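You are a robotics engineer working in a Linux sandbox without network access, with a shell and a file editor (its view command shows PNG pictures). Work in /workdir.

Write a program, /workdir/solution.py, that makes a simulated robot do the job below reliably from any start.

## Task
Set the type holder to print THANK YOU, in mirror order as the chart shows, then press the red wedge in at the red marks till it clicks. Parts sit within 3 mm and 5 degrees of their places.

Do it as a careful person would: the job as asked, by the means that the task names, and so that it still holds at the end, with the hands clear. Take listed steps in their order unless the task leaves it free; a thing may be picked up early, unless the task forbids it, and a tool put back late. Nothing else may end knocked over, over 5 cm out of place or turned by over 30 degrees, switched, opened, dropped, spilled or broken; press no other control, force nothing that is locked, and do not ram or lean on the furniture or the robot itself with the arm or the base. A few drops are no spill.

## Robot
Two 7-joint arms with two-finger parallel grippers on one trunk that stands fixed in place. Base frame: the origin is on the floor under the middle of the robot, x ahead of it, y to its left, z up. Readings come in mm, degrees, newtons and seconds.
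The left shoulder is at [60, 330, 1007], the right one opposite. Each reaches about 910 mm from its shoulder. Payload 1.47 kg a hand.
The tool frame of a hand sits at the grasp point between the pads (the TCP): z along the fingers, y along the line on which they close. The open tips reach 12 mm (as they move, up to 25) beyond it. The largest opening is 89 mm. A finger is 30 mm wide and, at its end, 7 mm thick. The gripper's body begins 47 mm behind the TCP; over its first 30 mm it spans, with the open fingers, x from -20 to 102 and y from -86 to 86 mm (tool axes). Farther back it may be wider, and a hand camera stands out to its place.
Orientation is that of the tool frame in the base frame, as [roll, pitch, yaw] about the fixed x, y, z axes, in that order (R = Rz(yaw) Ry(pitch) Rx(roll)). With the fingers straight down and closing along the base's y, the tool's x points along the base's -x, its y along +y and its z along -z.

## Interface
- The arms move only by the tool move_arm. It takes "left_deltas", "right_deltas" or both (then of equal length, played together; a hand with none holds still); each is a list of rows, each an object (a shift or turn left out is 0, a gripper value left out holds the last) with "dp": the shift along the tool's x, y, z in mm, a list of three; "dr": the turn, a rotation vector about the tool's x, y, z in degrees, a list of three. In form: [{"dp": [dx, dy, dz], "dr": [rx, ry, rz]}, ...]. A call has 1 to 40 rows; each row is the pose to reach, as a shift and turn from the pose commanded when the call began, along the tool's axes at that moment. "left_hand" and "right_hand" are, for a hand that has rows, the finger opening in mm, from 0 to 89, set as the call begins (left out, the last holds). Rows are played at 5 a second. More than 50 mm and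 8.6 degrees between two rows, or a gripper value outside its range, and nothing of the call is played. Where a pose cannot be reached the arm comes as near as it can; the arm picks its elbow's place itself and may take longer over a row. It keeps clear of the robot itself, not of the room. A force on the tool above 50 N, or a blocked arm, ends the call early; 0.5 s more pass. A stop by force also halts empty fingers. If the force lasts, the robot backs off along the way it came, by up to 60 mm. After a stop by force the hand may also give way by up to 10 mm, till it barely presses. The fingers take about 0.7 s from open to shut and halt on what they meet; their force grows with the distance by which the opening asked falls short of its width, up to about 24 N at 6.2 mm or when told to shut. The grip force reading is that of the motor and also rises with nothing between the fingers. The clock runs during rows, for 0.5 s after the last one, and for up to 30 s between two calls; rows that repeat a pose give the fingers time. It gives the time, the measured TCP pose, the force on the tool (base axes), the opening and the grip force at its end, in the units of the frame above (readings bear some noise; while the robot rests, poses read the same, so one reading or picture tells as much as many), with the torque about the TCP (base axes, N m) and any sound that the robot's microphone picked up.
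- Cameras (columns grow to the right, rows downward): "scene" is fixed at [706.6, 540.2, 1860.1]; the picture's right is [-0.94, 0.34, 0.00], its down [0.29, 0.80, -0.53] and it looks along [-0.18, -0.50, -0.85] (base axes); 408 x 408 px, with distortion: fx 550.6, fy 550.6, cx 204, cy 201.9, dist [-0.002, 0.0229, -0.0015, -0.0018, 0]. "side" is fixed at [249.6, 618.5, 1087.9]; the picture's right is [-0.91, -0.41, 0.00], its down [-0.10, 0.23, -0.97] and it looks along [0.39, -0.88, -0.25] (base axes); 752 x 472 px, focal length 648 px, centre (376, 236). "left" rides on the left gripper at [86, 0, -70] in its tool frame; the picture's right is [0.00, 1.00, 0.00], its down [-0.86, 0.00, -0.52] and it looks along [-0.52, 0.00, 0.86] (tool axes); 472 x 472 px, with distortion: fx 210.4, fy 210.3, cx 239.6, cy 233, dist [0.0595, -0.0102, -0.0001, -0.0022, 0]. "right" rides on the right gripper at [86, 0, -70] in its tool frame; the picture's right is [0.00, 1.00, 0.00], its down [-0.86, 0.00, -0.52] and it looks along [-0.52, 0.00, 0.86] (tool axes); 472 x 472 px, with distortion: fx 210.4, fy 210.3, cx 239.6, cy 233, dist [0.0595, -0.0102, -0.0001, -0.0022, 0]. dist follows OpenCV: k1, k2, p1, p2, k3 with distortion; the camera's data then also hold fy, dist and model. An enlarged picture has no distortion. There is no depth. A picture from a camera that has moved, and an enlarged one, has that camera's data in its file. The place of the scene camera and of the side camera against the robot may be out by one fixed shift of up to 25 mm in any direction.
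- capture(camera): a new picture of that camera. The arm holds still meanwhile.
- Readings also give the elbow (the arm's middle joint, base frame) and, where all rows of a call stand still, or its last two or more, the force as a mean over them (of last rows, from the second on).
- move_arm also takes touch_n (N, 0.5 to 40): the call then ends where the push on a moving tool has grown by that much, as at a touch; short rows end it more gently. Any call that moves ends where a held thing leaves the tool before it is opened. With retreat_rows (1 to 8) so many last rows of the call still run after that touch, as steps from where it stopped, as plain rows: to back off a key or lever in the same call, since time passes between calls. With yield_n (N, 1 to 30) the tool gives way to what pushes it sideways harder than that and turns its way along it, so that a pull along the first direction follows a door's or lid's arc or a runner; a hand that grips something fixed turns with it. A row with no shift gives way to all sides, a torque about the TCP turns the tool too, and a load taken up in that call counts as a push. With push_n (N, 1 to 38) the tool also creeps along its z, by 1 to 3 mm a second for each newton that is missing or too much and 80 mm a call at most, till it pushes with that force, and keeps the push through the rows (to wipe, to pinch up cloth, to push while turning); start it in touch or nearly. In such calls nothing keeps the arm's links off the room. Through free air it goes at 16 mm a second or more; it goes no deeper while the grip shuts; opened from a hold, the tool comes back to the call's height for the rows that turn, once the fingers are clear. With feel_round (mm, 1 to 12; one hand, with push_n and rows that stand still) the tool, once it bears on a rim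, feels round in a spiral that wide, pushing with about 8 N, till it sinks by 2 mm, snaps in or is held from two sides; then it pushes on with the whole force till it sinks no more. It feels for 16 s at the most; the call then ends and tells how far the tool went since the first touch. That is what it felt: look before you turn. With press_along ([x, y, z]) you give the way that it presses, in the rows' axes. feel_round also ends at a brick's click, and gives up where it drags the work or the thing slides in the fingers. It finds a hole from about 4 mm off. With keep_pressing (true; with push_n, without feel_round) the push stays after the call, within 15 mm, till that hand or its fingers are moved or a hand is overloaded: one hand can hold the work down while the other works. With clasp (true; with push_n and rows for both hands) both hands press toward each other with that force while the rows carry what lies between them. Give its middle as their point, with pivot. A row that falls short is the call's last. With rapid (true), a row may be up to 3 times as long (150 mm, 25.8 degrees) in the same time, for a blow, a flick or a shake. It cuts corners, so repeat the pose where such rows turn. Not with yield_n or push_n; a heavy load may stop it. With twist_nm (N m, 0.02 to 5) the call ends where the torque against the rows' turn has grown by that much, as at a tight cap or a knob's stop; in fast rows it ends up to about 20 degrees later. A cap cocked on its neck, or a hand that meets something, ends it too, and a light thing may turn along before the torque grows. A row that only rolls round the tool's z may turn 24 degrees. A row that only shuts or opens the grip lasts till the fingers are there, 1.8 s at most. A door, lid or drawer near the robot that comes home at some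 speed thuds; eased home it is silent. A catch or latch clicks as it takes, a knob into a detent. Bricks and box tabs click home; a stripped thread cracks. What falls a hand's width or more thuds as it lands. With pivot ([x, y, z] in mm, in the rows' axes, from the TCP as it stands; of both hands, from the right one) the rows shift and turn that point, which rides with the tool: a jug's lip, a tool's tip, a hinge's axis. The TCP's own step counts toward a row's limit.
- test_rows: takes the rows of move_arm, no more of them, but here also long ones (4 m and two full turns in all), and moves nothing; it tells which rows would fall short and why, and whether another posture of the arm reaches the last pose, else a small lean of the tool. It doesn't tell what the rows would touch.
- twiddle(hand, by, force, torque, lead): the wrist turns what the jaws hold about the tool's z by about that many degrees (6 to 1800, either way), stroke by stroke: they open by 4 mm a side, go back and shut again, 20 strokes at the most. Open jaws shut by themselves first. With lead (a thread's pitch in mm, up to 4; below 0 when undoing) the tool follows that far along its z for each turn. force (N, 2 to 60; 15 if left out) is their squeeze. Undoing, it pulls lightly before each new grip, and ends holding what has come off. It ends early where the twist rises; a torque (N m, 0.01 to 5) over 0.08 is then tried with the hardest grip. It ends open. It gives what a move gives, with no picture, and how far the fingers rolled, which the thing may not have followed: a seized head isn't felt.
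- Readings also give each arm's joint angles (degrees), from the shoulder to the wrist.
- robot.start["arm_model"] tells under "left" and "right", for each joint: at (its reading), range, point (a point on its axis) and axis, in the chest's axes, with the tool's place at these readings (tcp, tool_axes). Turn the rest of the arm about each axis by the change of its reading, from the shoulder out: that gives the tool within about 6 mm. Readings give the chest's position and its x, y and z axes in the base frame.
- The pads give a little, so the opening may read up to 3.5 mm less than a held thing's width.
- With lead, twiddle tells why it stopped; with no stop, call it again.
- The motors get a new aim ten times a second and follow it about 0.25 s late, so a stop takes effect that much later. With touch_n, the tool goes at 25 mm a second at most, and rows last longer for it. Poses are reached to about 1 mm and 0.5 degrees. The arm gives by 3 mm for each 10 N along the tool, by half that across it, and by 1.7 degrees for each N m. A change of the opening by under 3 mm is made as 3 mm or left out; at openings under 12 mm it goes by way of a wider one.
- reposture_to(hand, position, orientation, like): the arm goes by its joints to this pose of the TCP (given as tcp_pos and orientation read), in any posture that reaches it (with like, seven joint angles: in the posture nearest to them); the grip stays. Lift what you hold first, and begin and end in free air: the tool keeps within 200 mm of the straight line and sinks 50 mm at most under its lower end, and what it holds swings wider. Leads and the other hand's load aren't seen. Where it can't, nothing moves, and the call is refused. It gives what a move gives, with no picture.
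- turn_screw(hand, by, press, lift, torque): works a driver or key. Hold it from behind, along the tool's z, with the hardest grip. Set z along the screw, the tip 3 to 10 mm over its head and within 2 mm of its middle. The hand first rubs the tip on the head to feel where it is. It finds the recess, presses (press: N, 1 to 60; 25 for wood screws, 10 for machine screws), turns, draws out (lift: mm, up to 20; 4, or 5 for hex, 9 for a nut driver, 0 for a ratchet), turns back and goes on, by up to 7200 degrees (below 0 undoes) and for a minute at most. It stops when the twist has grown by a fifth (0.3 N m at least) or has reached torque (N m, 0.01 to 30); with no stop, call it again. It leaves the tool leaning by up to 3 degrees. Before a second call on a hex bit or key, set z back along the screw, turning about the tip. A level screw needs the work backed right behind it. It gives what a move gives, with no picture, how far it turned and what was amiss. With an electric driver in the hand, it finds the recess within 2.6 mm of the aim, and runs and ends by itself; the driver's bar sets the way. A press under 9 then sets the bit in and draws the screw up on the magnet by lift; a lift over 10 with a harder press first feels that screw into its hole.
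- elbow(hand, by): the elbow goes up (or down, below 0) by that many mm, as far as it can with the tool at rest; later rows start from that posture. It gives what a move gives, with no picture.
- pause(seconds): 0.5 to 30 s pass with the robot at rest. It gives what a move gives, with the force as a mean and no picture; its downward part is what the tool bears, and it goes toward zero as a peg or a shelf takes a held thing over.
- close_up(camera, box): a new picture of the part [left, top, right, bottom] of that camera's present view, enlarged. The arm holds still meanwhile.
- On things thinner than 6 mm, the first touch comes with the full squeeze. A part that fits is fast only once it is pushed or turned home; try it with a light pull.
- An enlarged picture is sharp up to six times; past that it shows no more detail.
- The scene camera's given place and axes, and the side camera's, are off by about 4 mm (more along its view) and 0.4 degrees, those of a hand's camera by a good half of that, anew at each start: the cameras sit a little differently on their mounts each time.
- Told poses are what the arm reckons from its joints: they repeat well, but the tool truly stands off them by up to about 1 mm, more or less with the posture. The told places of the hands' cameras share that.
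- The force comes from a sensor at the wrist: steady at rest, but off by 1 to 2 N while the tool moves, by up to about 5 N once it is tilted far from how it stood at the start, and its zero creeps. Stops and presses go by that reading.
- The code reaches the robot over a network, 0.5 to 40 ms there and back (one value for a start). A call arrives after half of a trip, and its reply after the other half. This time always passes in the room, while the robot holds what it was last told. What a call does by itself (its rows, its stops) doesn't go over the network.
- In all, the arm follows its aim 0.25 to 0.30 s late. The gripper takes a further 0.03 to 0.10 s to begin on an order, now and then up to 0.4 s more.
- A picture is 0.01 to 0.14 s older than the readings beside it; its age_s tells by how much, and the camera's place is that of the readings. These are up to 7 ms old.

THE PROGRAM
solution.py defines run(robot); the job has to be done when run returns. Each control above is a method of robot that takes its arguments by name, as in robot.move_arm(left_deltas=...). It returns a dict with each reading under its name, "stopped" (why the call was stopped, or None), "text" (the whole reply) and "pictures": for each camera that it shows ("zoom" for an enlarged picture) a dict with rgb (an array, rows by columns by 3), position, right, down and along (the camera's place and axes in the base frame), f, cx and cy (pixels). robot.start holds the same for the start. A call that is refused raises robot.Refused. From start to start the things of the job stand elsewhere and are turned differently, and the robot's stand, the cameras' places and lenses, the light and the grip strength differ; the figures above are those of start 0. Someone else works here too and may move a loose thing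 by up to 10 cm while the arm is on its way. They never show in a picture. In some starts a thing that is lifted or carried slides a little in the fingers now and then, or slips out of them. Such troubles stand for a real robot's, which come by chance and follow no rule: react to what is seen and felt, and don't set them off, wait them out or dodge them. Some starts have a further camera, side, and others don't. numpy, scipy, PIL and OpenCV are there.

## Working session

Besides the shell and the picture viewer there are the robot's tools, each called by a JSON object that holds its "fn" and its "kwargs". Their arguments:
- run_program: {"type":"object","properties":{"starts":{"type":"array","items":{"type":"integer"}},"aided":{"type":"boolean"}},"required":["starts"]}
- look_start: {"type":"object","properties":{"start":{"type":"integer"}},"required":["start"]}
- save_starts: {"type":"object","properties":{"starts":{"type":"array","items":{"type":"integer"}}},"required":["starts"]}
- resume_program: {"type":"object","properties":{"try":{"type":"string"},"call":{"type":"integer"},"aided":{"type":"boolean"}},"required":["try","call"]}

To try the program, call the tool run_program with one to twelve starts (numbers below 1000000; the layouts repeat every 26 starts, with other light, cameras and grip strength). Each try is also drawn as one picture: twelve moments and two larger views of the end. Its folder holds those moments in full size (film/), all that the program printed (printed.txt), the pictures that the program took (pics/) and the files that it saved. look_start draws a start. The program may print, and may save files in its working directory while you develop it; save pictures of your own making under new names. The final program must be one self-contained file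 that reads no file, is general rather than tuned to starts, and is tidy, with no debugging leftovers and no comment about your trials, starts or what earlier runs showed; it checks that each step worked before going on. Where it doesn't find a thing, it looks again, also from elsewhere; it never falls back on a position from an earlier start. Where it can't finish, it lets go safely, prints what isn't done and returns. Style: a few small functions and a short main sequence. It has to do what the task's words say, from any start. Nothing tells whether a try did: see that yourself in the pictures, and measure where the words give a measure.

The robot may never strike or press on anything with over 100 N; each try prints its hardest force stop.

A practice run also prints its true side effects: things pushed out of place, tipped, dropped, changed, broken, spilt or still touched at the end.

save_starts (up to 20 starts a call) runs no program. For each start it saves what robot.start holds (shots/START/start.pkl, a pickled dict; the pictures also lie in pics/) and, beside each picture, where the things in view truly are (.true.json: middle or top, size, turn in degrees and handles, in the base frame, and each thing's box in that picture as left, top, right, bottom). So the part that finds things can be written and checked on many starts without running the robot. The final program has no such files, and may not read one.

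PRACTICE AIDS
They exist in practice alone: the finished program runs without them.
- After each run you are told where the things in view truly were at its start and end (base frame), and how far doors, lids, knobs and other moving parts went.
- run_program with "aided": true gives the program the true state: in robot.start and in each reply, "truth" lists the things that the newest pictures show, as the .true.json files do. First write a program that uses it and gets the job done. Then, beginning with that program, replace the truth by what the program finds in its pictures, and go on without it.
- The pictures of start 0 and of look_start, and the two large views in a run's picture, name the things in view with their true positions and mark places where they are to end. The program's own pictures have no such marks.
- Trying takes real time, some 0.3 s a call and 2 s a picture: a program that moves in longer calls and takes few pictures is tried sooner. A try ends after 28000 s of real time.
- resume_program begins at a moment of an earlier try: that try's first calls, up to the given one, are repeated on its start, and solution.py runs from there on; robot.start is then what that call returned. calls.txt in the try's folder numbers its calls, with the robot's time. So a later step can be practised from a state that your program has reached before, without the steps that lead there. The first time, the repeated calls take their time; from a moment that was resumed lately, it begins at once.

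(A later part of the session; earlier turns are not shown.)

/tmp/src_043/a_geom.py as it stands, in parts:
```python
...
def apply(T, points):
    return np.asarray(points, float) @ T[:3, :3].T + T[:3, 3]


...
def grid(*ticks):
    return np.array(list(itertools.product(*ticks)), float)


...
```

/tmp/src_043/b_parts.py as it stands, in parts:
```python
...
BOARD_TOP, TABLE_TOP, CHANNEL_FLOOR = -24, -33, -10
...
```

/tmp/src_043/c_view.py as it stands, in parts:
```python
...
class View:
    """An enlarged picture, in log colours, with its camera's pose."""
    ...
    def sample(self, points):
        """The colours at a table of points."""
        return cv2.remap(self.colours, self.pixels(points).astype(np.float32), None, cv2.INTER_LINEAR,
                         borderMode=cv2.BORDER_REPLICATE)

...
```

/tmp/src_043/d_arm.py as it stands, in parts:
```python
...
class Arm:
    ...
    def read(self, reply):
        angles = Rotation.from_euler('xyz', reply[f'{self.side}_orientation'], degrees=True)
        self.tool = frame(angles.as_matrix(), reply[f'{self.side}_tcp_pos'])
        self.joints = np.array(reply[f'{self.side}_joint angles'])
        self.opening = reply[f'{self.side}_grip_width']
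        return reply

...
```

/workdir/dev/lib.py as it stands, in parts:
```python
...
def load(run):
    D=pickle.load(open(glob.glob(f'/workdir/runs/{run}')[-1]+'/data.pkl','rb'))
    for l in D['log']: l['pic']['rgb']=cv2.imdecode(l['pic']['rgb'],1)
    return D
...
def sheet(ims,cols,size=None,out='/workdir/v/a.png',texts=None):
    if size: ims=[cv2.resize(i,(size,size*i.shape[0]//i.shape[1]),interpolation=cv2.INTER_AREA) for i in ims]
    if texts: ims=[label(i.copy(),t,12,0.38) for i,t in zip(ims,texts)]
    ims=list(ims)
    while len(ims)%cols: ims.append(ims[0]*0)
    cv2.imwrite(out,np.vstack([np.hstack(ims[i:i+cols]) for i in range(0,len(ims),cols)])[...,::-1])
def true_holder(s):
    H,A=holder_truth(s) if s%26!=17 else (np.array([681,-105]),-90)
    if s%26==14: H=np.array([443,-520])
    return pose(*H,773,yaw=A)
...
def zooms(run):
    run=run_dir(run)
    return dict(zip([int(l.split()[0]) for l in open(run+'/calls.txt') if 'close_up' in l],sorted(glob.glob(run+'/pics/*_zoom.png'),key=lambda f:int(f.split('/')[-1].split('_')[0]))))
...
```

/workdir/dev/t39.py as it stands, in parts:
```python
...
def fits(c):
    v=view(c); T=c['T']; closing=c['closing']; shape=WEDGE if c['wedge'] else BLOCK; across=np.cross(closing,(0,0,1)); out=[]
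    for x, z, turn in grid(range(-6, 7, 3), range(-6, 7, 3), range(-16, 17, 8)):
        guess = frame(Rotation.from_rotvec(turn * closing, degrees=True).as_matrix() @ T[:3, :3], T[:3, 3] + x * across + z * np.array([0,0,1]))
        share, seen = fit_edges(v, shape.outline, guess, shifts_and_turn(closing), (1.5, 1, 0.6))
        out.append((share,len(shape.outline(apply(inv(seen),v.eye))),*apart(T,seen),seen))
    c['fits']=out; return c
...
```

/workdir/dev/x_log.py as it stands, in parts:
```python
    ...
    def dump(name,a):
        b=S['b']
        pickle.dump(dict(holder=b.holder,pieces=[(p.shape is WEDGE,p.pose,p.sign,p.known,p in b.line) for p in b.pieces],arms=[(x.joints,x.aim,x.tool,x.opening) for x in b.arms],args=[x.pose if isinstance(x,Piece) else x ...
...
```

View /workdir/v/a.png

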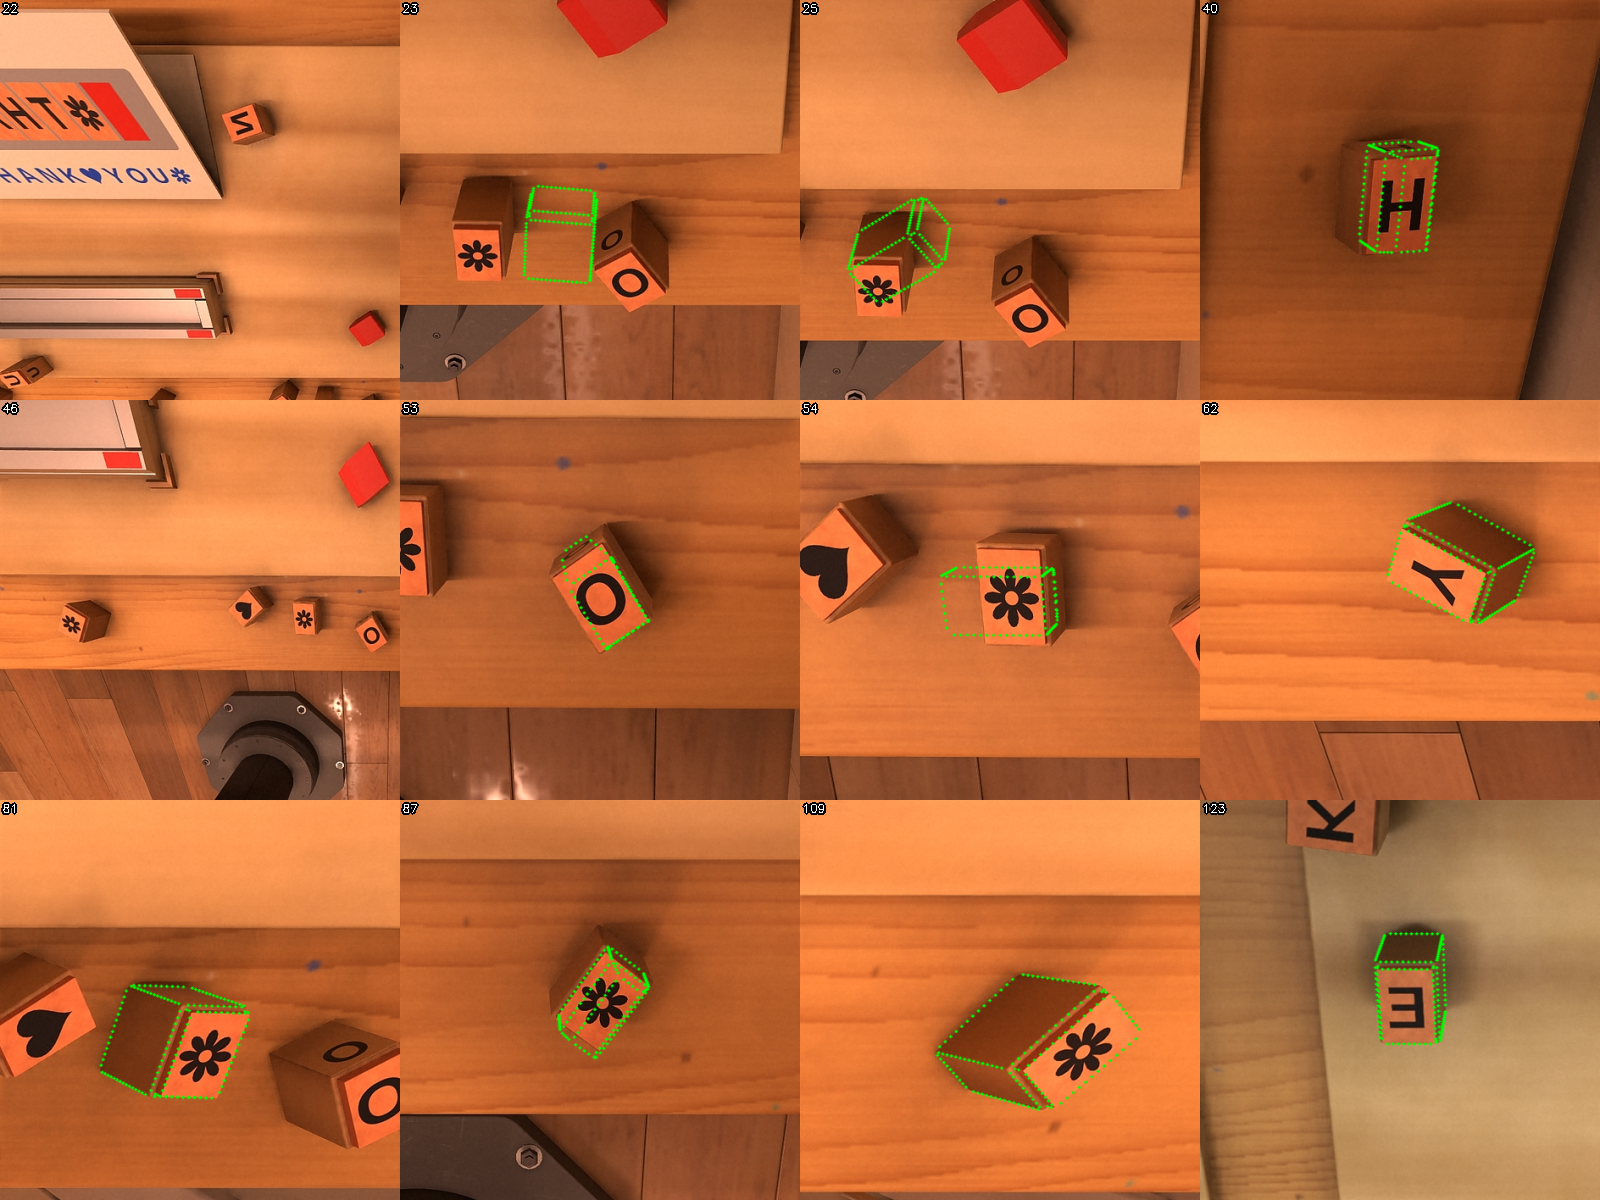

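```bash
cd /workdir; export OMP_NUM_THREADS=1; cat runs/044_start104050/pics/000_right.json | head -c 900; echo; cat dev/truth.py | head -40; ls shots | tr '\n' ' '; ls runs | wc -l; cat > dev/c1.py <<'E'
exec(open('/workdir/dev/lib.py').read())
import os
runs={}
for r in sorted(glob.glob('/workdir/runs/*start*')): runs[int(r.split('start')[1])]=r
ims=[];tx=[]
for s,r in sorted(runs.items()):
    for side in ('right','left'):
        im=cv2.imread(f'{r}/pics/000_{side}.png')
        if im is None: continue
        ims.append(im[...,::-1].copy()); tx.append(f'{s}{side[0]}')
print(len(ims))
sheet(ims,18,100,texts=tx)
E
python3 dev/c1.py
```

```text
{"position": [296.7, -260.8, 1153.7], "right": [0.0003, 1.0, -0.0012], "down": [0.8561, 0.0004, 0.5169], "along": [0.5169, -0.0013, -0.8561], "f": 210.4, "cx": 239.6, "cy": 233.0, "fy": 210.3, "dist": [0.0595, -0.0102, -0.0001, -0.0022, 0], "model": "radial", "age_s": 0.031}
import json,glob,numpy as np
def start_truth(s):
    T={}
    for f in glob.glob(f'/workdir/shots/{s%26}/pics/*.true.json'):
        for t in json.load(open(f))['things']: T[(t['name'],tuple(t['centre']))]=t
    return list(T.values())
def holder_truth(s):
    T=start_truth(s); d={t['name']:t for t in T}
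    if s%26==14: 
        w=min([t for t in T if t['name']=='cream washer'],key=lambda t:t['centre'][1]); a=np.radians(-135)
        X=np.array([np.cos(a),np.sin(a)]); Y=np.array([-X[1],X[0]])
        return np.array(w['centre'][:2])+365*X+89*Y,-135
    if 'type holder' in d: return np.array(d['type holder']['centre'][:2]),-90
    if 'letter s block' in d: return np.array(d['letter s block']['centre'][:2])-[15,156],-90
    if 'letter e block' in d: return np.array(d['letter e block']['centre'][:2])-[15,252],-90
    w=min([t for t in T if t['name']=='cream washer'],key=lambda t:t['centre'][1]); return np.array(w['centre'][:2])+[89,-365],-90
0 1 10 1000 1001 1002 1003 1004 1005 1006 1007 1008 1009 1010 1011 1012 1013 1014 1015 1016 1017 1018 1019 11 12 13 14 15 16 17 18 19 2 20 21 22 23 24 25 3 35 4 5 6 7 8 9 171
222[ WARN:0@0.155] global loadsave.cpp:275 findDecoder imread_('/workdir/runs/017_start0/pics/000_right.png'): can't open/read file: check file path/integrity
[ WARN:0@0.155] global loadsave.cpp:275 findDecoder imread_('/workdir/runs/017_start0/pics/000_left.png'): can't open/read file: check file path/integrity
[ WARN:0@0.985] global loadsave.cpp:275 findDecoder imread_('/workdir/runs/040_start313/pics/000_right.png'): can't open/read file: check file path/integrity
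[ WARN:0@0.985] global loadsave.cpp:275 findDecoder imread_('/workdir/runs/040_start313/pics/000_left.png'): can't open/read file: check file path/integrity
```

View /workdir/v/a.png

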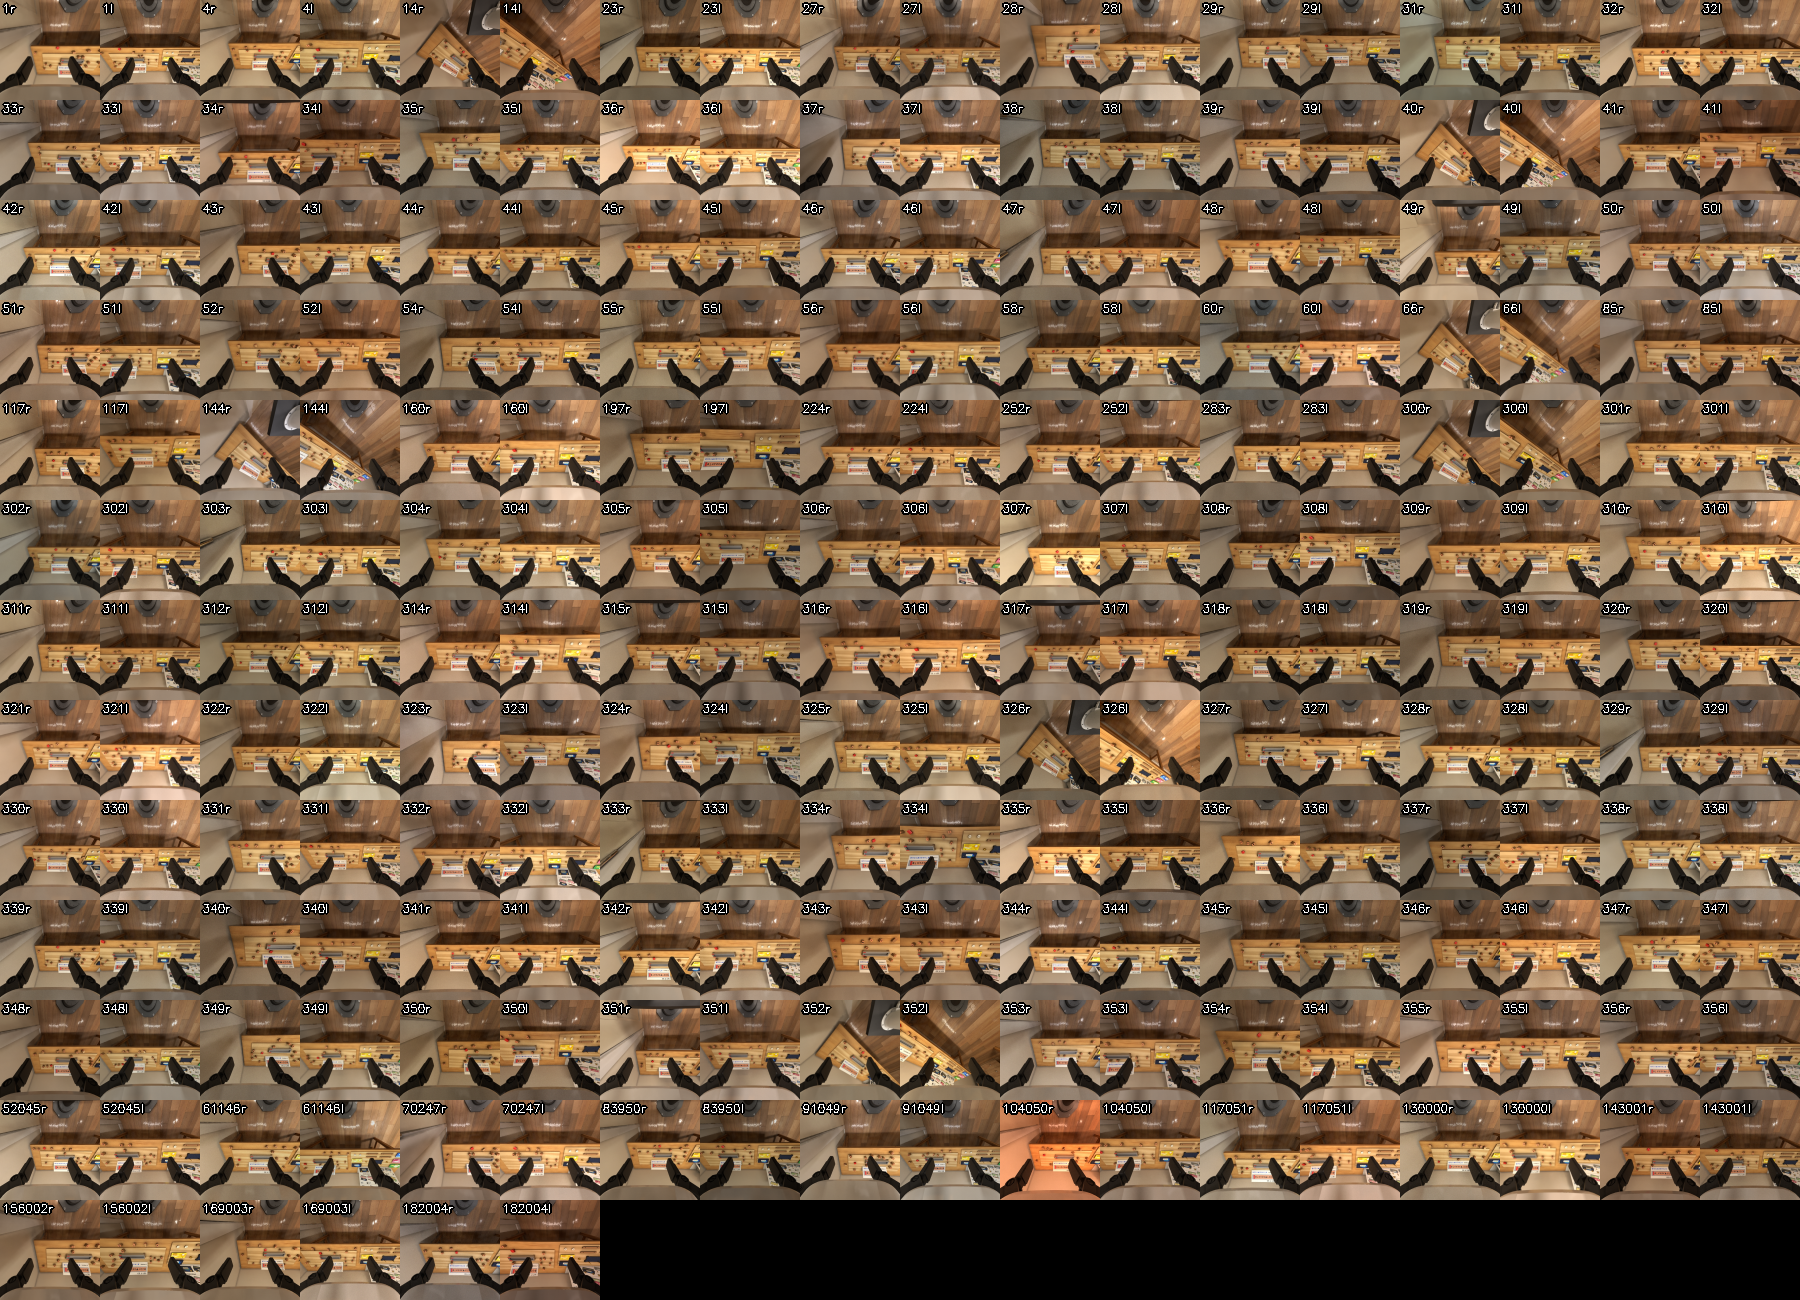

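```bash
cd /workdir; export OMP_NUM_THREADS=1; cat > dev/c2.py <<'E'
exec(open('/workdir/dev/lib.py').read())
import os
runs={}
for r in sorted(glob.glob('/workdir/runs/*start*')):
    if os.path.exists(r+'/pics/000_right.png'): runs[int(r.split('start')[1])]=r
for r in glob.glob('/workdir/shots/*'): runs.setdefault(int(r.split('/')[-1]),r)
def proj(p,pts):
    l=(pts-p['position'])@np.array([p['right'],p['down'],p['along']]).T; s=l[:,:2]/l[:,2:]; r2=(s*s).sum(1,keepdims=True)
    d=p.get('dist',[0]*5); return np.array([p['cx'],p['cy']])+p['f']*s*(1+d[0]*r2+d[1]*r2*r2),l[:,2]>0
rows=[];names=[]
for s,r in sorted(runs.items()):
    H=true_holder(s)
    for side in ('right','left','scene'):
        f=glob.glob(f'{r}/pics/*_{side}.png')
        if not f: continue
        f=sorted(f)[0]; im=np.log(cv2.GaussianBlur(cv2.imread(f)[...,::-1].astype(np.float32),(0,0),1)+6); p=json.load(open(f[:-4]+'.json'))
        P=grid(range(-260,261,10),range(-60,70,10),[BOARD_TOP]); P=P[(abs(P[:,0])>125)|(abs(P[:,1])>40)]
        u,ok=proj(p,apply(H,P)); ok&=((u>0)&(u<im.shape[0]-1)).all(1); u=u[ok].astype(int)
        board=im[u[:,1],u[:,0]]; board=board[board[:,0]>4.4]
        body=im[450:470,150:330].reshape(-1,3) if side!='scene' else im.reshape(-1,3)
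        ch=lambda c:[np.median(c[:,0]-c[:,1]),np.median(c[:,1]-c[:,2]),np.median(c[:,1])] if len(c)>20 else [np.nan]*3
        rows.append(ch(board)+ch(body)+ch(im.reshape(-1,3))); names.append((s,side))
R=np.array(rows); pickle.dump((names,R),open('/tmp/cast.pkl','wb'))
for kind in (('right','left'),('scene',)):
    m=np.array([n[1] in kind for n in names]); X=R[m]; N=[n for n in names if n[1] in kind]
    print(kind,m.sum(),'nan',np.isnan(X[:,0]).sum())
    for q in (0,1,5,25,50,75,95,99,100): print(q,np.nanpercentile(X,q,axis=0))
    for k in (3,6):
        D=X[:,:3]-X[:,k:k+3]; print('resid',k,np.nanmedian(D,0),np.nanstd(D,0),np.nanmin(D,0),np.nanmax(D,0))
    o=np.argsort(-np.nan_to_num(norm(X[:,:2]-np.nanmedian(X[:,:2],0),axis=1)))[:10]
    for i in o: print(N[i],X[i])
E
python3 dev/c2.py
```

```text
('right', 'left') 308 nan 0
0 [0.12 0.32 4.83 0.04 0.05 4.42 0.07 0.16 4.38]
1 [0.15 0.33 4.86 0.06 0.09 4.43 0.11 0.17 4.45]
5 [0.18 0.36 4.93 0.09 0.1  4.51 0.15 0.21 4.5 ]
25 [0.22 0.4  5.03 0.12 0.14 4.71 0.19 0.25 4.62]
50 [0.23 0.42 5.1  0.14 0.17 4.84 0.21 0.27 4.68]
75 [0.25 0.44 5.17 0.16 0.19 5.   0.24 0.31 4.76]
95 [0.28 0.46 5.27 0.2  0.22 5.19 0.28 0.35 4.85]
99 [0.31 0.48 5.37 0.22 0.24 5.3  0.32 0.4  4.99]
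100 [0.38 0.56 5.44 0.43 0.35 5.33 0.46 0.42 5.02]
resid 3 [0.1  0.25 0.26] [0.02 0.03 0.18] [-0.05  0.16 -0.26] [0.14 0.31 0.7 ]
resid 6 [0.02 0.15 0.41] [0.03 0.04 0.08] [-0.08  0.04  0.18] [0.07 0.2  0.61]
(104050, 'right') [0.38 0.56 5.18 0.43 0.35 4.78 0.46 0.4  4.78]
(307, 'right') [0.12 0.43 5.44 0.12 0.19 5.09 0.16 0.27 5.  ]
(1015, 'right') [0.17 0.33 5.28 0.07 0.09 4.98 0.11 0.16 4.91]
(60, 'right') [0.15 0.34 5.07 0.05 0.09 4.63 0.1  0.17 4.62]
(31, 'right') [0.13 0.39 5.14 0.04 0.17 4.69 0.07 0.21 4.78]
(50, 'left') [0.18 0.32 5.21 0.08 0.05 5.22 0.18 0.21 4.84]
(41, 'left') [0.33 0.46 4.95 0.23 0.19 4.78 0.32 0.35 4.48]
(144, 'right') [0.2  0.32 5.12 0.1  0.11 5.01 0.16 0.16 4.79]
(302, 'right') [0.15 0.36 5.01 0.06 0.12 4.76 0.1  0.19 4.68]
(144, 'left') [0.2  0.33 5.21 0.1  0.11 4.94 0.26 0.29 4.67]
('scene',) 154 nan 0
0 [0.16 0.33 4.67 0.1  0.14 4.48 0.1  0.14 4.48]
1 [0.17 0.34 4.68 0.11 0.15 4.6  0.11 0.15 4.6 ]
5 [0.2  0.37 4.74 0.13 0.19 4.63 0.13 0.19 4.63]
25 [0.23 0.41 4.94 0.16 0.21 4.74 0.16 0.21 4.74]
50 [0.24 0.42 4.99 0.18 0.23 4.81 0.18 0.23 4.81]
75 [0.26 0.44 5.05 0.2  0.25 4.86 0.2  0.25 4.86]
95 [0.28 0.46 5.13 0.24 0.3  4.97 0.24 0.3  4.97]
99 [0.3  0.48 5.18 0.27 0.33 5.01 0.27 0.33 5.01]
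100 [0.32 0.49 5.28 0.28 0.35 5.03 0.28 0.35 5.03]
resid 3 [0.06 0.19 0.19] [0.02 0.02 0.06] [0.02 0.09 0.02] [0.11 0.22 0.34]
resid 6 [0.06 0.19 0.19] [0.02 0.02 0.06] [0.02 0.09 0.02] [0.11 0.22 0.34]
(37, 'scene') [0.19 0.33 4.97 0.12 0.14 4.84 0.12 0.14 4.84]
(332, 'scene') [0.16 0.36 5.03 0.13 0.21 4.8  0.13 0.21 4.8 ]
(50, 'scene') [0.19 0.34 5.   0.12 0.14 4.93 0.12 0.14 4.93]
(352, 'scene') [0.32 0.49 4.96 0.28 0.31 4.81 0.28 0.31 4.81]
(197, 'scene') [0.3  0.48 4.97 0.26 0.3  4.73 0.26 0.3  4.73]
(58, 'scene') [0.16 0.39 5.04 0.1  0.21 4.82 0.1  0.21 4.82]
(144, 'scene') [0.2  0.35 4.98 0.14 0.15 4.86 0.14 0.15 4.86]
(38, 'scene') [0.18 0.36 5.02 0.12 0.19 4.77 0.12 0.19 4.77]
(156002, 'scene') [0.3  0.46 4.98 0.26 0.29 4.79 0.26 0.29 4.79]
(343, 'scene') [0.29 0.47 5.09 0.24 0.27 4.86 0.24 0.27 4.86]
```

```bash
cd /workdir; export OMP_NUM_THREADS=1; cat > dev/c3.py <<'E'
# colours of pads, wedge, table and board per run and camera
exec(open('/workdir/dev/lib.py').read())
import os,re
out={}
for r in sorted(glob.glob('/workdir/runs/0[34]*start*')):
    if not os.path.exists(r+'/rec.pkl') or not os.path.exists(r+'/pics/000_right.png'): continue
    s=int(r.split('start')[1]); H=true_holder(s)
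    side={};cur='r'; fits={}
    for l in open(r+'/log.txt'):
        m=re.match(r'(\d+) +(tr|gl) ([rl])',l)
        if m: cur=m[3]
        m=re.match(r'(\d+) +fit ([BW]) ([\d.]+)',l)
        if m: fits[int(m[1])]=(cur,m[2],float(m[3]))
    Z=zooms(r.split('/')[-1]); D={}
    for x in pickle.load(open(r+'/rec.pkl','rb')):
        if x[1]!='piece' or x[0] not in fits or fits[x[0]][2]<0.62 or x[0] not in Z: continue
        D.setdefault(fits[x[0]][0],[]).append((Z[x[0]],x[2],x[3],x[4:],fits[x[0]][2]))
    for k,v in D.items(): out[s,k]=(r,v)
pickle.dump(out,open('/tmp/shots.pkl','wb')); print(len(out),sum(len(v[1]) for v in out.values()))
E
python3 dev/c3.py; cat > dev/c4.py <<'E'
exec(open('/workdir/dev/lib.py').read())
out=pickle.load(open('/tmp/shots.pkl','rb')); rows=[];names=[]
def mk(f,cam):
    p=json.load(open(f[:-4]+'.json')); p['rgb']=cv2.imread(f)[...,::-1].copy(); v=View(p); v.rgb=p['rgb']; v.axes,v.eye,v.focal,v.centre=cam; return v
ch=lambda c:np.array([np.median(c[:,0]-c[:,1]),np.median(c[:,1]-c[:,2])])
for (s,k),(r,L) in out.items():
    H=true_holder(s); side='right' if k=='r' else 'left'
    im=np.log(cv2.imread(f'{r}/pics/000_{side}.png')[...,::-1].astype(np.float32)+6); body=ch(im[450:470,150:330].reshape(-1,3))
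    pad=[];wed=[];tab=[];brd=[]
    for f,w,T,cam,sc in L[:45]:
        v=mk(f,cam)
        if w: wed.append(ch(v.sample(apply(T,grid((-2,0,2),(-4,0,4),[0]))[None])[0]))
        elif T[2,2]>0.98:
            pad.append(ch(v.sample(apply(T,grid((-5.5,5.5),(-8.5,8.5),[13.5]))[None])[0]))
            P=apply(inv(H),T[:3,3]); c=v.colours[::8,::8].reshape(-1,3)
            if -125<P[1]<-95: tab.append(ch(v.sample(apply(H,[[(P[0]+dx,-110,TABLE_TOP) for dx in (-30,-25,-20,20,25,30)]]))[0]))
            if P[1]>-30 and abs(P[0])<250 and P[2]<-5 and P[1]<130: brd.append(ch(c))
    m=lambda a:np.median(a,0) if len(a) else [np.nan]*2
    rows.append(np.hstack([body,m(pad),m(wed),m(tab),m(brd)])); names.append((s,k))
R=np.array(rows); pickle.dump((names,R),open('/tmp/cols.pkl','wb'))
print('body pad wedge table board')
for q in (0,5,50,95,100): print(q,np.nanpercentile(R,q,axis=0))
ok=np.array([n[0]!=104050 for n in names]); print('std',np.nanstd(R[ok],0))
for ref in (0,8):
  for a in (1,0.7):
    D=R-a*np.tile(R[:,ref:ref+2]-np.nanmedian(R[:,ref:ref+2],0),5); print('ref',ref,a,np.nanstd(D[ok],0)); print('  104050',D[~ok])
E
python3 dev/c4.py
```

```text
128 3136
body pad wedge table board
0 [0.07 0.05 0.46 0.36 0.96 0.1  0.32 0.41 0.16 0.3 ]
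5 [0.09 0.11 0.5  0.43 1.03 0.1  0.34 0.5  0.21 0.37]
50 [0.14 0.17 0.55 0.48 1.18 0.17 0.39 0.57 0.26 0.42]
95 [0.19 0.23 0.59 0.54 1.28 0.23 0.43 0.62 0.3  0.48]
100 [0.43 0.34 0.75 0.62 1.3  0.41 0.65 0.71 0.49 0.55]
std [0.03 0.03 0.03 0.03 0.08 0.04 0.03 0.04 0.03 0.03]
ref 0 1 [0.   0.   0.03 0.03 0.08 0.04 0.02 0.03 0.02 0.03]
  104050 [[0.14 0.17 0.46 0.44 0.86 0.23 0.36 0.54 0.2  0.37]
 [0.14 0.17 0.54 0.48  nan  nan 0.39 0.58 0.25 0.41]]
ref 0 0.7 [0.01 0.01 0.02 0.03 0.08 0.03 0.02 0.03 0.02 0.02]
  104050 [[0.23 0.22 0.55 0.49 0.94 0.29 0.44 0.59 0.29 0.43]
 [0.15 0.16 0.54 0.47  nan  nan 0.39 0.58 0.26 0.41]]
ref 8 1 [0.02 0.03 0.02 0.02 0.08 0.03 0.02 0.02 0.   0.  ]
  104050 [[0.2  0.22 0.52 0.49 0.91 0.28 0.41 0.59 0.26 0.42]
 [0.15 0.18 0.54 0.49  nan  nan 0.4  0.59 0.26 0.42]]
ref 8 0.7 [0.02 0.02 0.02 0.01 0.08 0.03 0.02 0.02 0.01 0.01]
  104050 [[0.27 0.26 0.59 0.53 0.98 0.32 0.48 0.62 0.33 0.46]
 [0.15 0.17 0.54 0.48  nan  nan 0.4  0.58 0.26 0.41]]
```

{"fn": "save_starts", "kwargs": {"starts": [2000,2001,2002,2003,2004,2005,2006,2007,2008,2009,2010,2011,2012,2013,2014,2015,2016,2017,2018,2019]}}

```text
shots/2000: start.pkl, pics/000_scene.true.json, pics/000_right.true.json, pics/000_left.true.json, pics/000_side.true.json
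shots/2001: start.pkl, pics/000_scene.true.json, pics/000_right.true.json, pics/000_left.true.json, pics/000_side.true.json
shots/2002: start.pkl, pics/000_scene.true.json, pics/000_right.true.json, pics/000_left.true.json, pics/000_side.true.json
shots/2003: start.pkl, pics/000_scene.true.json, pics/000_right.true.json, pics/000_left.true.json, pics/000_side.true.json
shots/2004: start.pkl, pics/000_scene.true.json, pics/000_right.true.json, pics/000_left.true.json, pics/000_side.true.json
shots/2005: start.pkl, pics/000_scene.true.json, pics/000_right.true.json, pics/000_left.true.json, pics/000_side.true.json
shots/2006: start.pkl, pics/000_scene.true.json, pics/000_right.true.json, pics/000_left.true.json, pics/000_side.true.json
shots/2007: start.pkl, pics/000_scene.true.json, pics/000_right.true.json, pics/000_left.true.json, pics/000_side.true.json
shots/2008: start.pkl, pics/000_scene.true.json, pics/000_right.true.json, pics/000_left.true.json, pics/000_side.true.json
shots/2009: start.pkl, pics/000_scene.true.json, pics/000_right.true.json, pics/000_left.true.json, pics/000_side.true.json
shots/2010: start.pkl, pics/000_scene.true.json, pics/000_right.true.json, pics/000_left.true.json, pics/000_side.true.json
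shots/2011: start.pkl, pics/000_scene.true.json, pics/000_right.true.json, pics/000_left.true.json, pics/000_side.true.json
shots/2012: start.pkl, pics/000_scene.true.json, pics/000_right.true.json, pics/000_left.true.json, pics/000_side.true.json
shots/2013: start.pkl, pics/000_scene.true.json, pics/000_right.true.json, pics/000_left.true.json, pics/000_side.true.json
shots/2014: start.pkl, pics/000_scene.true.json, pics/000_right.true.json, pics/000_left.true.json, pics/000_side.true.json
shots/2015: start.pkl, pics/000_scene.true.json, pics/000_right.true.json, pics/000_left.true.json, pics/000_side.true.json
shots/2016: start.pkl, pics/000_scene.true.json, pics/000_right.true.json, pics/000_left.true.json, pics/000_side.true.json
shots/2017: start.pkl, pics/000_scene.true.json, pics/000_right.true.json, pics/000_left.true.json, pics/000_side.true.json
shots/2018: start.pkl, pics/000_scene.true.json, pics/000_right.true.json, pics/000_left.true.json, pics/000_side.true.json
shots/2019: start.pkl, pics/000_scene.true.json, pics/000_right.true.json, pics/000_left.true.json, pics/000_side.true.json
```

```bash
cd /workdir; export OMP_NUM_THREADS=1; cat > dev/c5.py <<'E'
exec(open('/workdir/dev/lib.py').read())
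import os
runs={}
for r in sorted(glob.glob('/workdir/runs/*start*')):
    if os.path.exists(r+'/pics/000_right.png'): runs[int(r.split('start')[1])]=r
for r in glob.glob('/workdir/shots/*'): runs.setdefault(int(r.split('/')[-1]),r)
rows=[];names=[]
for s,r in sorted(runs.items()):
    for side in ('right','left','scene'):
        f=sorted(glob.glob(f'{r}/pics/*_{side}.png'))
        if not f: continue
        raw=cv2.imread(f[0])[...,::-1].astype(np.float32); im=np.log(raw+6); g=raw[...,1]
        c=im[450:470,150:330].reshape(-1,3) if side!='scene' else im.reshape(-1,3)
        d=g-cv2.GaussianBlur(g,(0,0),1.5); noise=1.48*np.median(abs(d[450:470,150:330] if side!='scene' else d[10:100,10:100]))
        gr=lambda sg:np.percentile(np.hypot(*[cv2.Sobel(cv2.GaussianBlur(g,(0,0),sg),-1,*o) for o in ((1,0),(0,1))]),99.8)
        rows.append([np.median(c[:,0]-c[:,1]),np.median(c[:,1]-c[:,2]),np.median(g),np.percentile(g,2),(raw[...,0]>252).mean()*100,noise,gr(0.4)/gr(2.5)]); names.append((s,side))
R=np.array(rows)
for kind in (('right','left'),('scene',)):
    m=np.array([n[1] in kind for n in names]); X=R[m]; N=[n for n in names if n[1] in kind]
    print(kind,m.sum(),'rg gb median black clipped noise sharp')
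    for q in (0,1,5,50,95,99,100): print(q,np.nanpercentile(X,q,axis=0))
    for k in range(7): o=np.argsort(X[:,k]); print(k,[f'{N[i][0]}{N[i][1][0]}:{X[i,k]:.2f}' for i in [*o[:3],*o[-3:]]])
E
python3 dev/c5.py
```

```text
('right', 'left') 348 rg gb median black clipped noise sharp
0 [ 0.04  0.05 74.    9.    0.    0.57  2.  ]
1 [ 0.06  0.08 80.94 10.    0.    0.59  2.03]
5 [ 0.09  0.1  84.   12.    0.    0.63  2.15]
50 [  0.14   0.17 102.    19.     0.02   1.1    2.73]
95 [  0.2    0.22 124.3   27.     3.44   2.12   3.25]
99 [  0.23   0.25 137.65  31.     8.75   2.27   3.33]
100 [  0.43   0.34 145.    32.    10.13   2.31   3.46]
0 ['31r:0.04', '60r:0.05', '2008r:0.05', '45l:0.24', '2010l:0.24', '104050r:0.43']
1 ['50l:0.05', '2000l:0.08', '2000r:0.08', '45l:0.25', '1010r:0.26', '104050r:0.34']
2 ['1004l:74.00', '182004l:75.00', '337r:78.00', '307r:142.00', '36r:144.00', '1010r:145.00']
3 ['337r:9.00', '182004l:10.00', '1016r:10.00', '310l:32.00', '2000l:32.00', '36l:32.00']
4 ['0r:0.00', '6l:0.00', '104050l:0.00', '307r:8.84', '36r:9.19', '310l:10.13']
5 ['182004l:0.57', '41r:0.58', '8l:0.58', '47r:2.29', '1002l:2.31', '7r:2.31']
6 ['2000l:2.00', '60r:2.01', '56r:2.03', '6l:3.37', '156002l:3.40', '15l:3.46']
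('scene',) 174 rg gb median black clipped noise sharp
0 [ 0.05  0.14 82.   10.    0.    0.6   2.16]
1 [ 0.11  0.15 93.73 11.73  0.    0.63  2.21]
5 [ 0.13  0.19 97.   14.    0.    0.66  2.53]
50 [  0.18   0.24 117.    21.     0.1    1.24   2.93]
95 [  0.24   0.3  137.    32.7    5.27   2.12   3.52]
99 [  0.27   0.33 145.    41.54   9.01   2.25   3.75]
100 [  0.28   0.35 147.    47.    10.07   2.29   3.8 ]
0 ['2004s:0.05', '58s:0.10', '345s:0.11', '156002s:0.26', '352s:0.28', '19s:0.28']
1 ['50s:0.14', '37s:0.14', '144s:0.15', '354s:0.32', '22s:0.33', '61146s:0.35']
2 ['34s:82.00', '326s:93.00', '300s:94.00', '36s:145.00', '1007s:145.00', '130000s:147.00']
3 ['320s:10.00', '348s:11.00', '14s:12.00', '333s:41.00', '1009s:43.00', '316s:47.00']
4 ['3s:0.00', '2s:0.00', '6s:0.00', '350s:8.72', '8s:9.80', '23s:10.07']
5 ['317s:0.60', '38s:0.62', '7s:0.63', '349s:2.25', '0s:2.27', '29s:2.29']
6 ['326s:2.16', '334s:2.21', '350s:2.21', '1011s:3.73', '352s:3.79', '52045s:3.80']
```

```bash
cd /workdir; export OMP_NUM_THREADS=1; L=runs/044_start70247/log.txt; grep -n -E "SET|PLAN|!!|>>" $L | cut -c1-200 | tail -12; n=$(grep -n "PLAN wedge" $L | head -1 | cut -d: -f1); sed -n "$n,+45p" $L | cut -c1-150 | grep -v "fit B"; awk '{print $1,$2,substr($4,1,2)}' runs/043_start70247/calls.txt | sed -n 560,700p | tr '\n' ';'
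```

```text
336:389 PLAN H [ 31.8  49.1 -10.6] y-66.6 t0.0 -> [160.   20.  -10.6] y0.0 t0.0 right grasp [ 0.   2.3 21. ] [ 0. -0. -1.]
356:414 PLAN H [160.   20.3 -10.6] y0.0 t0.0 -> [42.   0.   3.5] y0.0 t0.0 right grasp [ 9.2  0.  24. ] [ 0.  0. -1.]
380:443 SET H [42.   0.   3.5] y-0.0 t0.0 want 42.0 time 650.5
382:444 PLAN T [-244.7   89.9  -10.6] y179.7 t0.0 -> [160.   20.  -10.6] y90.0 t0.0 right grasp [ 0.  10.2 18.5] [ 0.  -0.6 -0.8]
402:474 PLAN T [161.7  20.8 -10.6] y90.4 t0.0 -> [58.   0.   3.5] y-0.0 t0.0 right grasp [ 9.2  0.  24. ] [ 0.  0. -1.]
426:509 SET T [58.  -0.   3.5] y-0.0 t0.0 want 58.0 time 762.1
428:510 PLAN flower [343.6  33.9 -19.6] y-14.0 t0.0 -> [250.   20.  -10.6] y-0.0 t0.0 right grasp [-7.2  0.  19.7] [ 0.3  0.  -0.9]
449:540 PLAN flower [248.3  18.5 -10.6] y-0.2 t0.0 -> [74.  -0.   3.5] y-0.0 t0.0 right grasp [ 9.2  0.  24. ] [ 0.  0. -1.]
473:570 SET flower [74.   0.   3.5] y-0.0 t0.0 want 74.0 time 856.7
475:571 PLAN wedge [ 106.8 -111.9  -27. ] y37.4 t90.0 -> [160.  20. -12.] y90.0 t0.0 right grasp [-22.9   0.   20.6] [ 0.6  0.  -0.8]
497:606 PLAN wedge [159.4  16.5 -12. ] y90.1 t0.0 -> [88.  0.  2.] y-0.0 t0.0 right grasp [11.5  0.  25. ] [ 0.  0. -1.]
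518:636 SET wedge [88. -0.  2.] y-0.0 t0.0 want 88.0 time 958.6
571 PLAN wedge [ 106.8 -111.9  -27. ] y37.4 t90.0 -> [160.  20. -12.] y90.0 t0.0 right grasp [-22.9   0.   20.6] [ 0.6  0.  -0.8]
572   gl r [  74.2 -105.8   69.7] y90.0 t24.9d e [ 0.2  0.1 -0.3] F [-0.   0.7  0.1] w 30.7   
577   tr r [122.4 -98.7  55.9] y-139.2 t55.1d [  11   63  -40   62   59  118 -156] 
578   gl r [122.2 -98.7  56.1] y-139.1 t55.1d e [-0.2 -0.3  0.2] F [-0.   0.8  0.3] w 30.7   
579  fit W 0.83 [ 107.  -109.9  -27. ] y54.4 t90.0
583   gl r [122.6 -96.9  27.9] y-139.1 t55.1d e [-0.  -0.5  0. ] F [-0.1  0.6  0.1] w 30.7   
584   gl r [122.2 -96.1  -4.2] y-139.1 t55.1d e [-0.4  0.3 -0.1] F [-0.1  0.7  0.3] w 30.7 4  
585   gl r [122.2 -96.1  -4.1] y-139.1 t55.1d e [-0.4  0.3  0. ] F [-0.1  0.7  0.6] w 22.1   
586   gl r [122.7 -96.4  35.8] y-139.1 t55.1d e [ 0.1  0.  -0.1] F [-0.1  0.5  0.2] w 22.1   
594   tr r [159.8  -3.3  29.1] y-90.2 t35.1d [ 41  39 -36 112  92  11 111] 
595   gl r [159.8  -3.1  28.7] y-90.2 t35.1d e [-0.2 -0.2  0.1] F [-0.   0.6 -0.1] w 22.1   
596   grasp_seen 0.77 n 99 d [-1.1  2.5  0.6] [ 0.  -6.6  0. ]
597   gl r [161.4  -2.8  29.1] y-89.8 t28.4d e [0.3 0.  0.3] F [-0.   0.4  0.1] w 22.1   
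598   gl r [160.9  -3.   14.5] y-89.9 t28.4d e [-0.2 -0.2 -0.3] F [-0.1  0.8  0.2] w 22.1 3  
599   gl r [161.   -3.1  10.5] y-89.9 t28.5d e [-0.  -0.3  7.7] F [0.1 0.8 1. ] w 22.1 2 stopped in row 9 (right hand): the force on the tool changed 
600   gl r [161.1  -3.1  10.5] y-89.9 t28.5d e [0.1 0.  0. ] F [-0.   0.8  0.3] w 30.7   
601   gl r [161.5  -2.7  69.8] y-89.9 t28.4d e [ 0.5  0.4 -0.2] F [-0.3  0.7 -0.2] w 30.7   
603   tr r [138.7  20.  108.1] y-0.0 t24.7d [-4 40  0 76 27 68 74] 
604   gl r [138.7  20.  108.6] y-0.0 t25.0d e [-0.1  0.   0.4] F [-0.   0.8  0.2] w 60.1   
605  fit W 1.02 [159.4  16.5 -12. ] y-89.9 t0.0
606 PLAN wedge [159.4  16.5 -12. ] y90.1 t0.0 -> [88.  0.  2.] y-0.0 t0.0 right grasp [11.5  0.  25. ] [ 0.  0. -1.]
607   gl r [138.7  20.  108.6] y-0.0 t25.0d e [-0.1  0.   0.4] F [-0.   0.9  0. ] w 30.7   
609   tr r [159.7  28.3  72.5] y-90.1 t0.0d [ 27  49 -39  75  31  67 166] 
610   gl r [159.5  28.   72.6] y-89.9 t0.1d e [ 0.2 -0.  -0.4] F [-0.1  0.3  0.1] w 30.7   
611  fit W 0.87 [159.3  17.8 -12. ] y89.7 t0.0
613   gl r [159.4  29.2  44.8] y-90.4 t0.1d e [ 0.1 -0.1 -0.2] F [-0.   0.2  0.2] w 30.7   
614   gl r [159.2  29.1  13. ] y-90.4 t0.1d e [-0.1 -0.2  0. ] F [0.2 0.3 0.3] w 30.7 4  
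615   gl r [159.2  29.1  13. ] y-90.4 t0.1d e [-0.1 -0.2  0. ] F [0.1 0.3 0.3] w 22.1   
616   gl r [159.7  28.7  52.8] y-90.4 t0.1d e [ 0.4 -0.6 -0.2] F [0.1 0.4 0.1] w 22.1   
623   tr r [99.7 -0.4 67.2] y179.9 t0.2d [  5  37   2  86  -1  57 -82] 
624   gl r [99.5 -0.4 67.1] y180.0 t0.2d e [ 0.  -0.4  0.1] F [0.2 0.2 0.1] w 22.1   
625   grasp_seen 0.79 n 99 d [ 1.3  0.5 -1. ] [-0.  -1.7  0. ]
626   refit_holder 0.72 n 267 d [ 0. -0.  0.] [0. 0. 0.]
627   gl r [107.   -0.7  59.3] y179.8 t1.7d e [-0.  -0.2 -0.3] F [0.2 0.5 0.1] w 22.1   
628   gl r [99.5 -0.8 39.8] y179.8 t1.7d e [-0.  -0.4  0.2] F [0.1 0.8 0.1] w 22.1 6  
629   gl r [99.6 -0.4 28.2] y179.8 t1.5d e [0.6 0.  0.6] F [2.6 0.3 0.8] w 22.1 5  
630   gl r [99.  -0.7 27.8] y179.9 t1.5d e [-0.  -0.3  0.2] F [0.3 0.4 0. ] w 30.7   
631   gl r [98.6 -0.7 70.3] y179.9 t1.5d e [-0.4 -0.3  0.3] F [-0.   0.4  0.1] w 30.7   
634   tr r [  88.3 -106.    62.9] y89.9 t25.1d [-13  13  19 135 -40  10  44] 
635   gl r [  88.3 -105.9   62.9] y90.0 t25.1d e [ 0.3 -0.1 -0.1] F [ 0.2  0.8 -0.3] w 60.1   
636   holds 0.76 n 61 d [ 0.9 -0.7  0. ] [ 0.   0.  -0.9]
636 SET wedge [88. -0.  2.] y-0.0 t0.0 want 88.0 time 958.6
637   tr r [99.4  0.1 78. ] y-0.1 t0.1d [ 7 37 -1 85  1 58 97] 
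638   gl r [99.1  0.1 78. ] y-0.1 t0.1d e [-0.4  0.1 -0.3] F [0.1 0.5 0. ] w 0.0   
560 865.6 cl;561 865.9 cl;562 867.1 mo;563 869.6 mo;564 871.4 mo;565 873.1 mo;566 874.8 re;567 876.2 re;568 877.6 re;569 879.1 re;570 880.5 re;571 882.0 re;572 883.4 re;573 884.6 mo;574 884.6 cl;575 885.2 cl;576 886.2 mo;577 887.9 mo;578 890.7 mo;579 894.4 mo;580 896.6 mo;581 898.4 mo;582 900.3 mo;583 902.2 re;584 903.8 re;585 905.4 re;586 907.1 mo;587 907.1 cl;588 908.3 mo;589 916.9 mo;590 918.4 re;591 919.9 re;592 921.5 re;593 923.1 re;594 924.2 mo;595 924.3 cl;596 924.5 cl;597 925.7 mo;598 928.3 mo;599 930.0 mo;600 931.8 mo;601 933.0 re;602 934.1 re;603 934.9 re;604 936.0 mo;605 936.0 cl;606 937.5 mo;607 939.3 mo;608 941.5 mo;609 943.3 mo;610 945.9 mo;611 947.8 re;612 949.4 re;613 951.0 re;614 952.8 mo;615 952.8 cl;616 953.0 cl;617 955.7 mo;618 957.7 re;619 959.7 re;620 961.5 re;621 962.6 mo;622 962.6 cl;623 962.9 cl;624 964.0 mo;625 966.8 mo;626 968.5 mo;627 970.3 mo;628 971.3 re;629 972.3 re;630 973.4 mo;631 973.5 cl;632 974.0 cl;633 975.0 mo;634 976.7 mo;635 979.5 mo;636 983.4 mo;637 985.0 mo;638 986.8 mo;639 988.9 mo;640 990.8 re;641 992.3 re;642 993.9 re;643 995.9 mo;644 995.9 cl;645 997.1 mo;646 1006.5 mo;647 1008.3 re;648 1010.0 re;649 1011.6 re;650 1013.2 re;651 1014.9 re;652 1016.0 mo;653 1016.0 cl;654 1016.2 cl;655 1016.2 cl;656 1016.8 cl;657 1018.6 mo;658 1021.3 mo;659 1023.1 mo;660 1024.8 mo;661 1026.6 re;662 1028.5 re;663 1030.2 mo;664 1032.0 re;665 1033.6 re;666 1035.6 mo;667 1035.6 cl;668 1035.7 cl;669 1036.7 re;670 1038.3 mo;671 1038.3 cl;672 1038.3 cl;673 1041.6 re;674 1043.3 re;675 1045.1 re;676 1046.6 mo;677 1046.7 cl;678 1046.7 cl;679 1048.4 re;680 1049.9 re;681 1051.5 mo;682 1051.5 cl;683 1051.5 cl;684 1053.4 re;685 1055.0 re;686 1056.5 re;687 1058.1 re;688 1059.7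 mo;689 1059.7 cl;690 1059.7 cl;691 1061.0 re;692 1062.6 mo;693 1062.6 cl;694 1062.7 cl;695 1064.2 re;696 1065.7 mo;697 1065.7 cl;698 1065.8 cl;699 1066.4 cl;700 1070.9 re;
```

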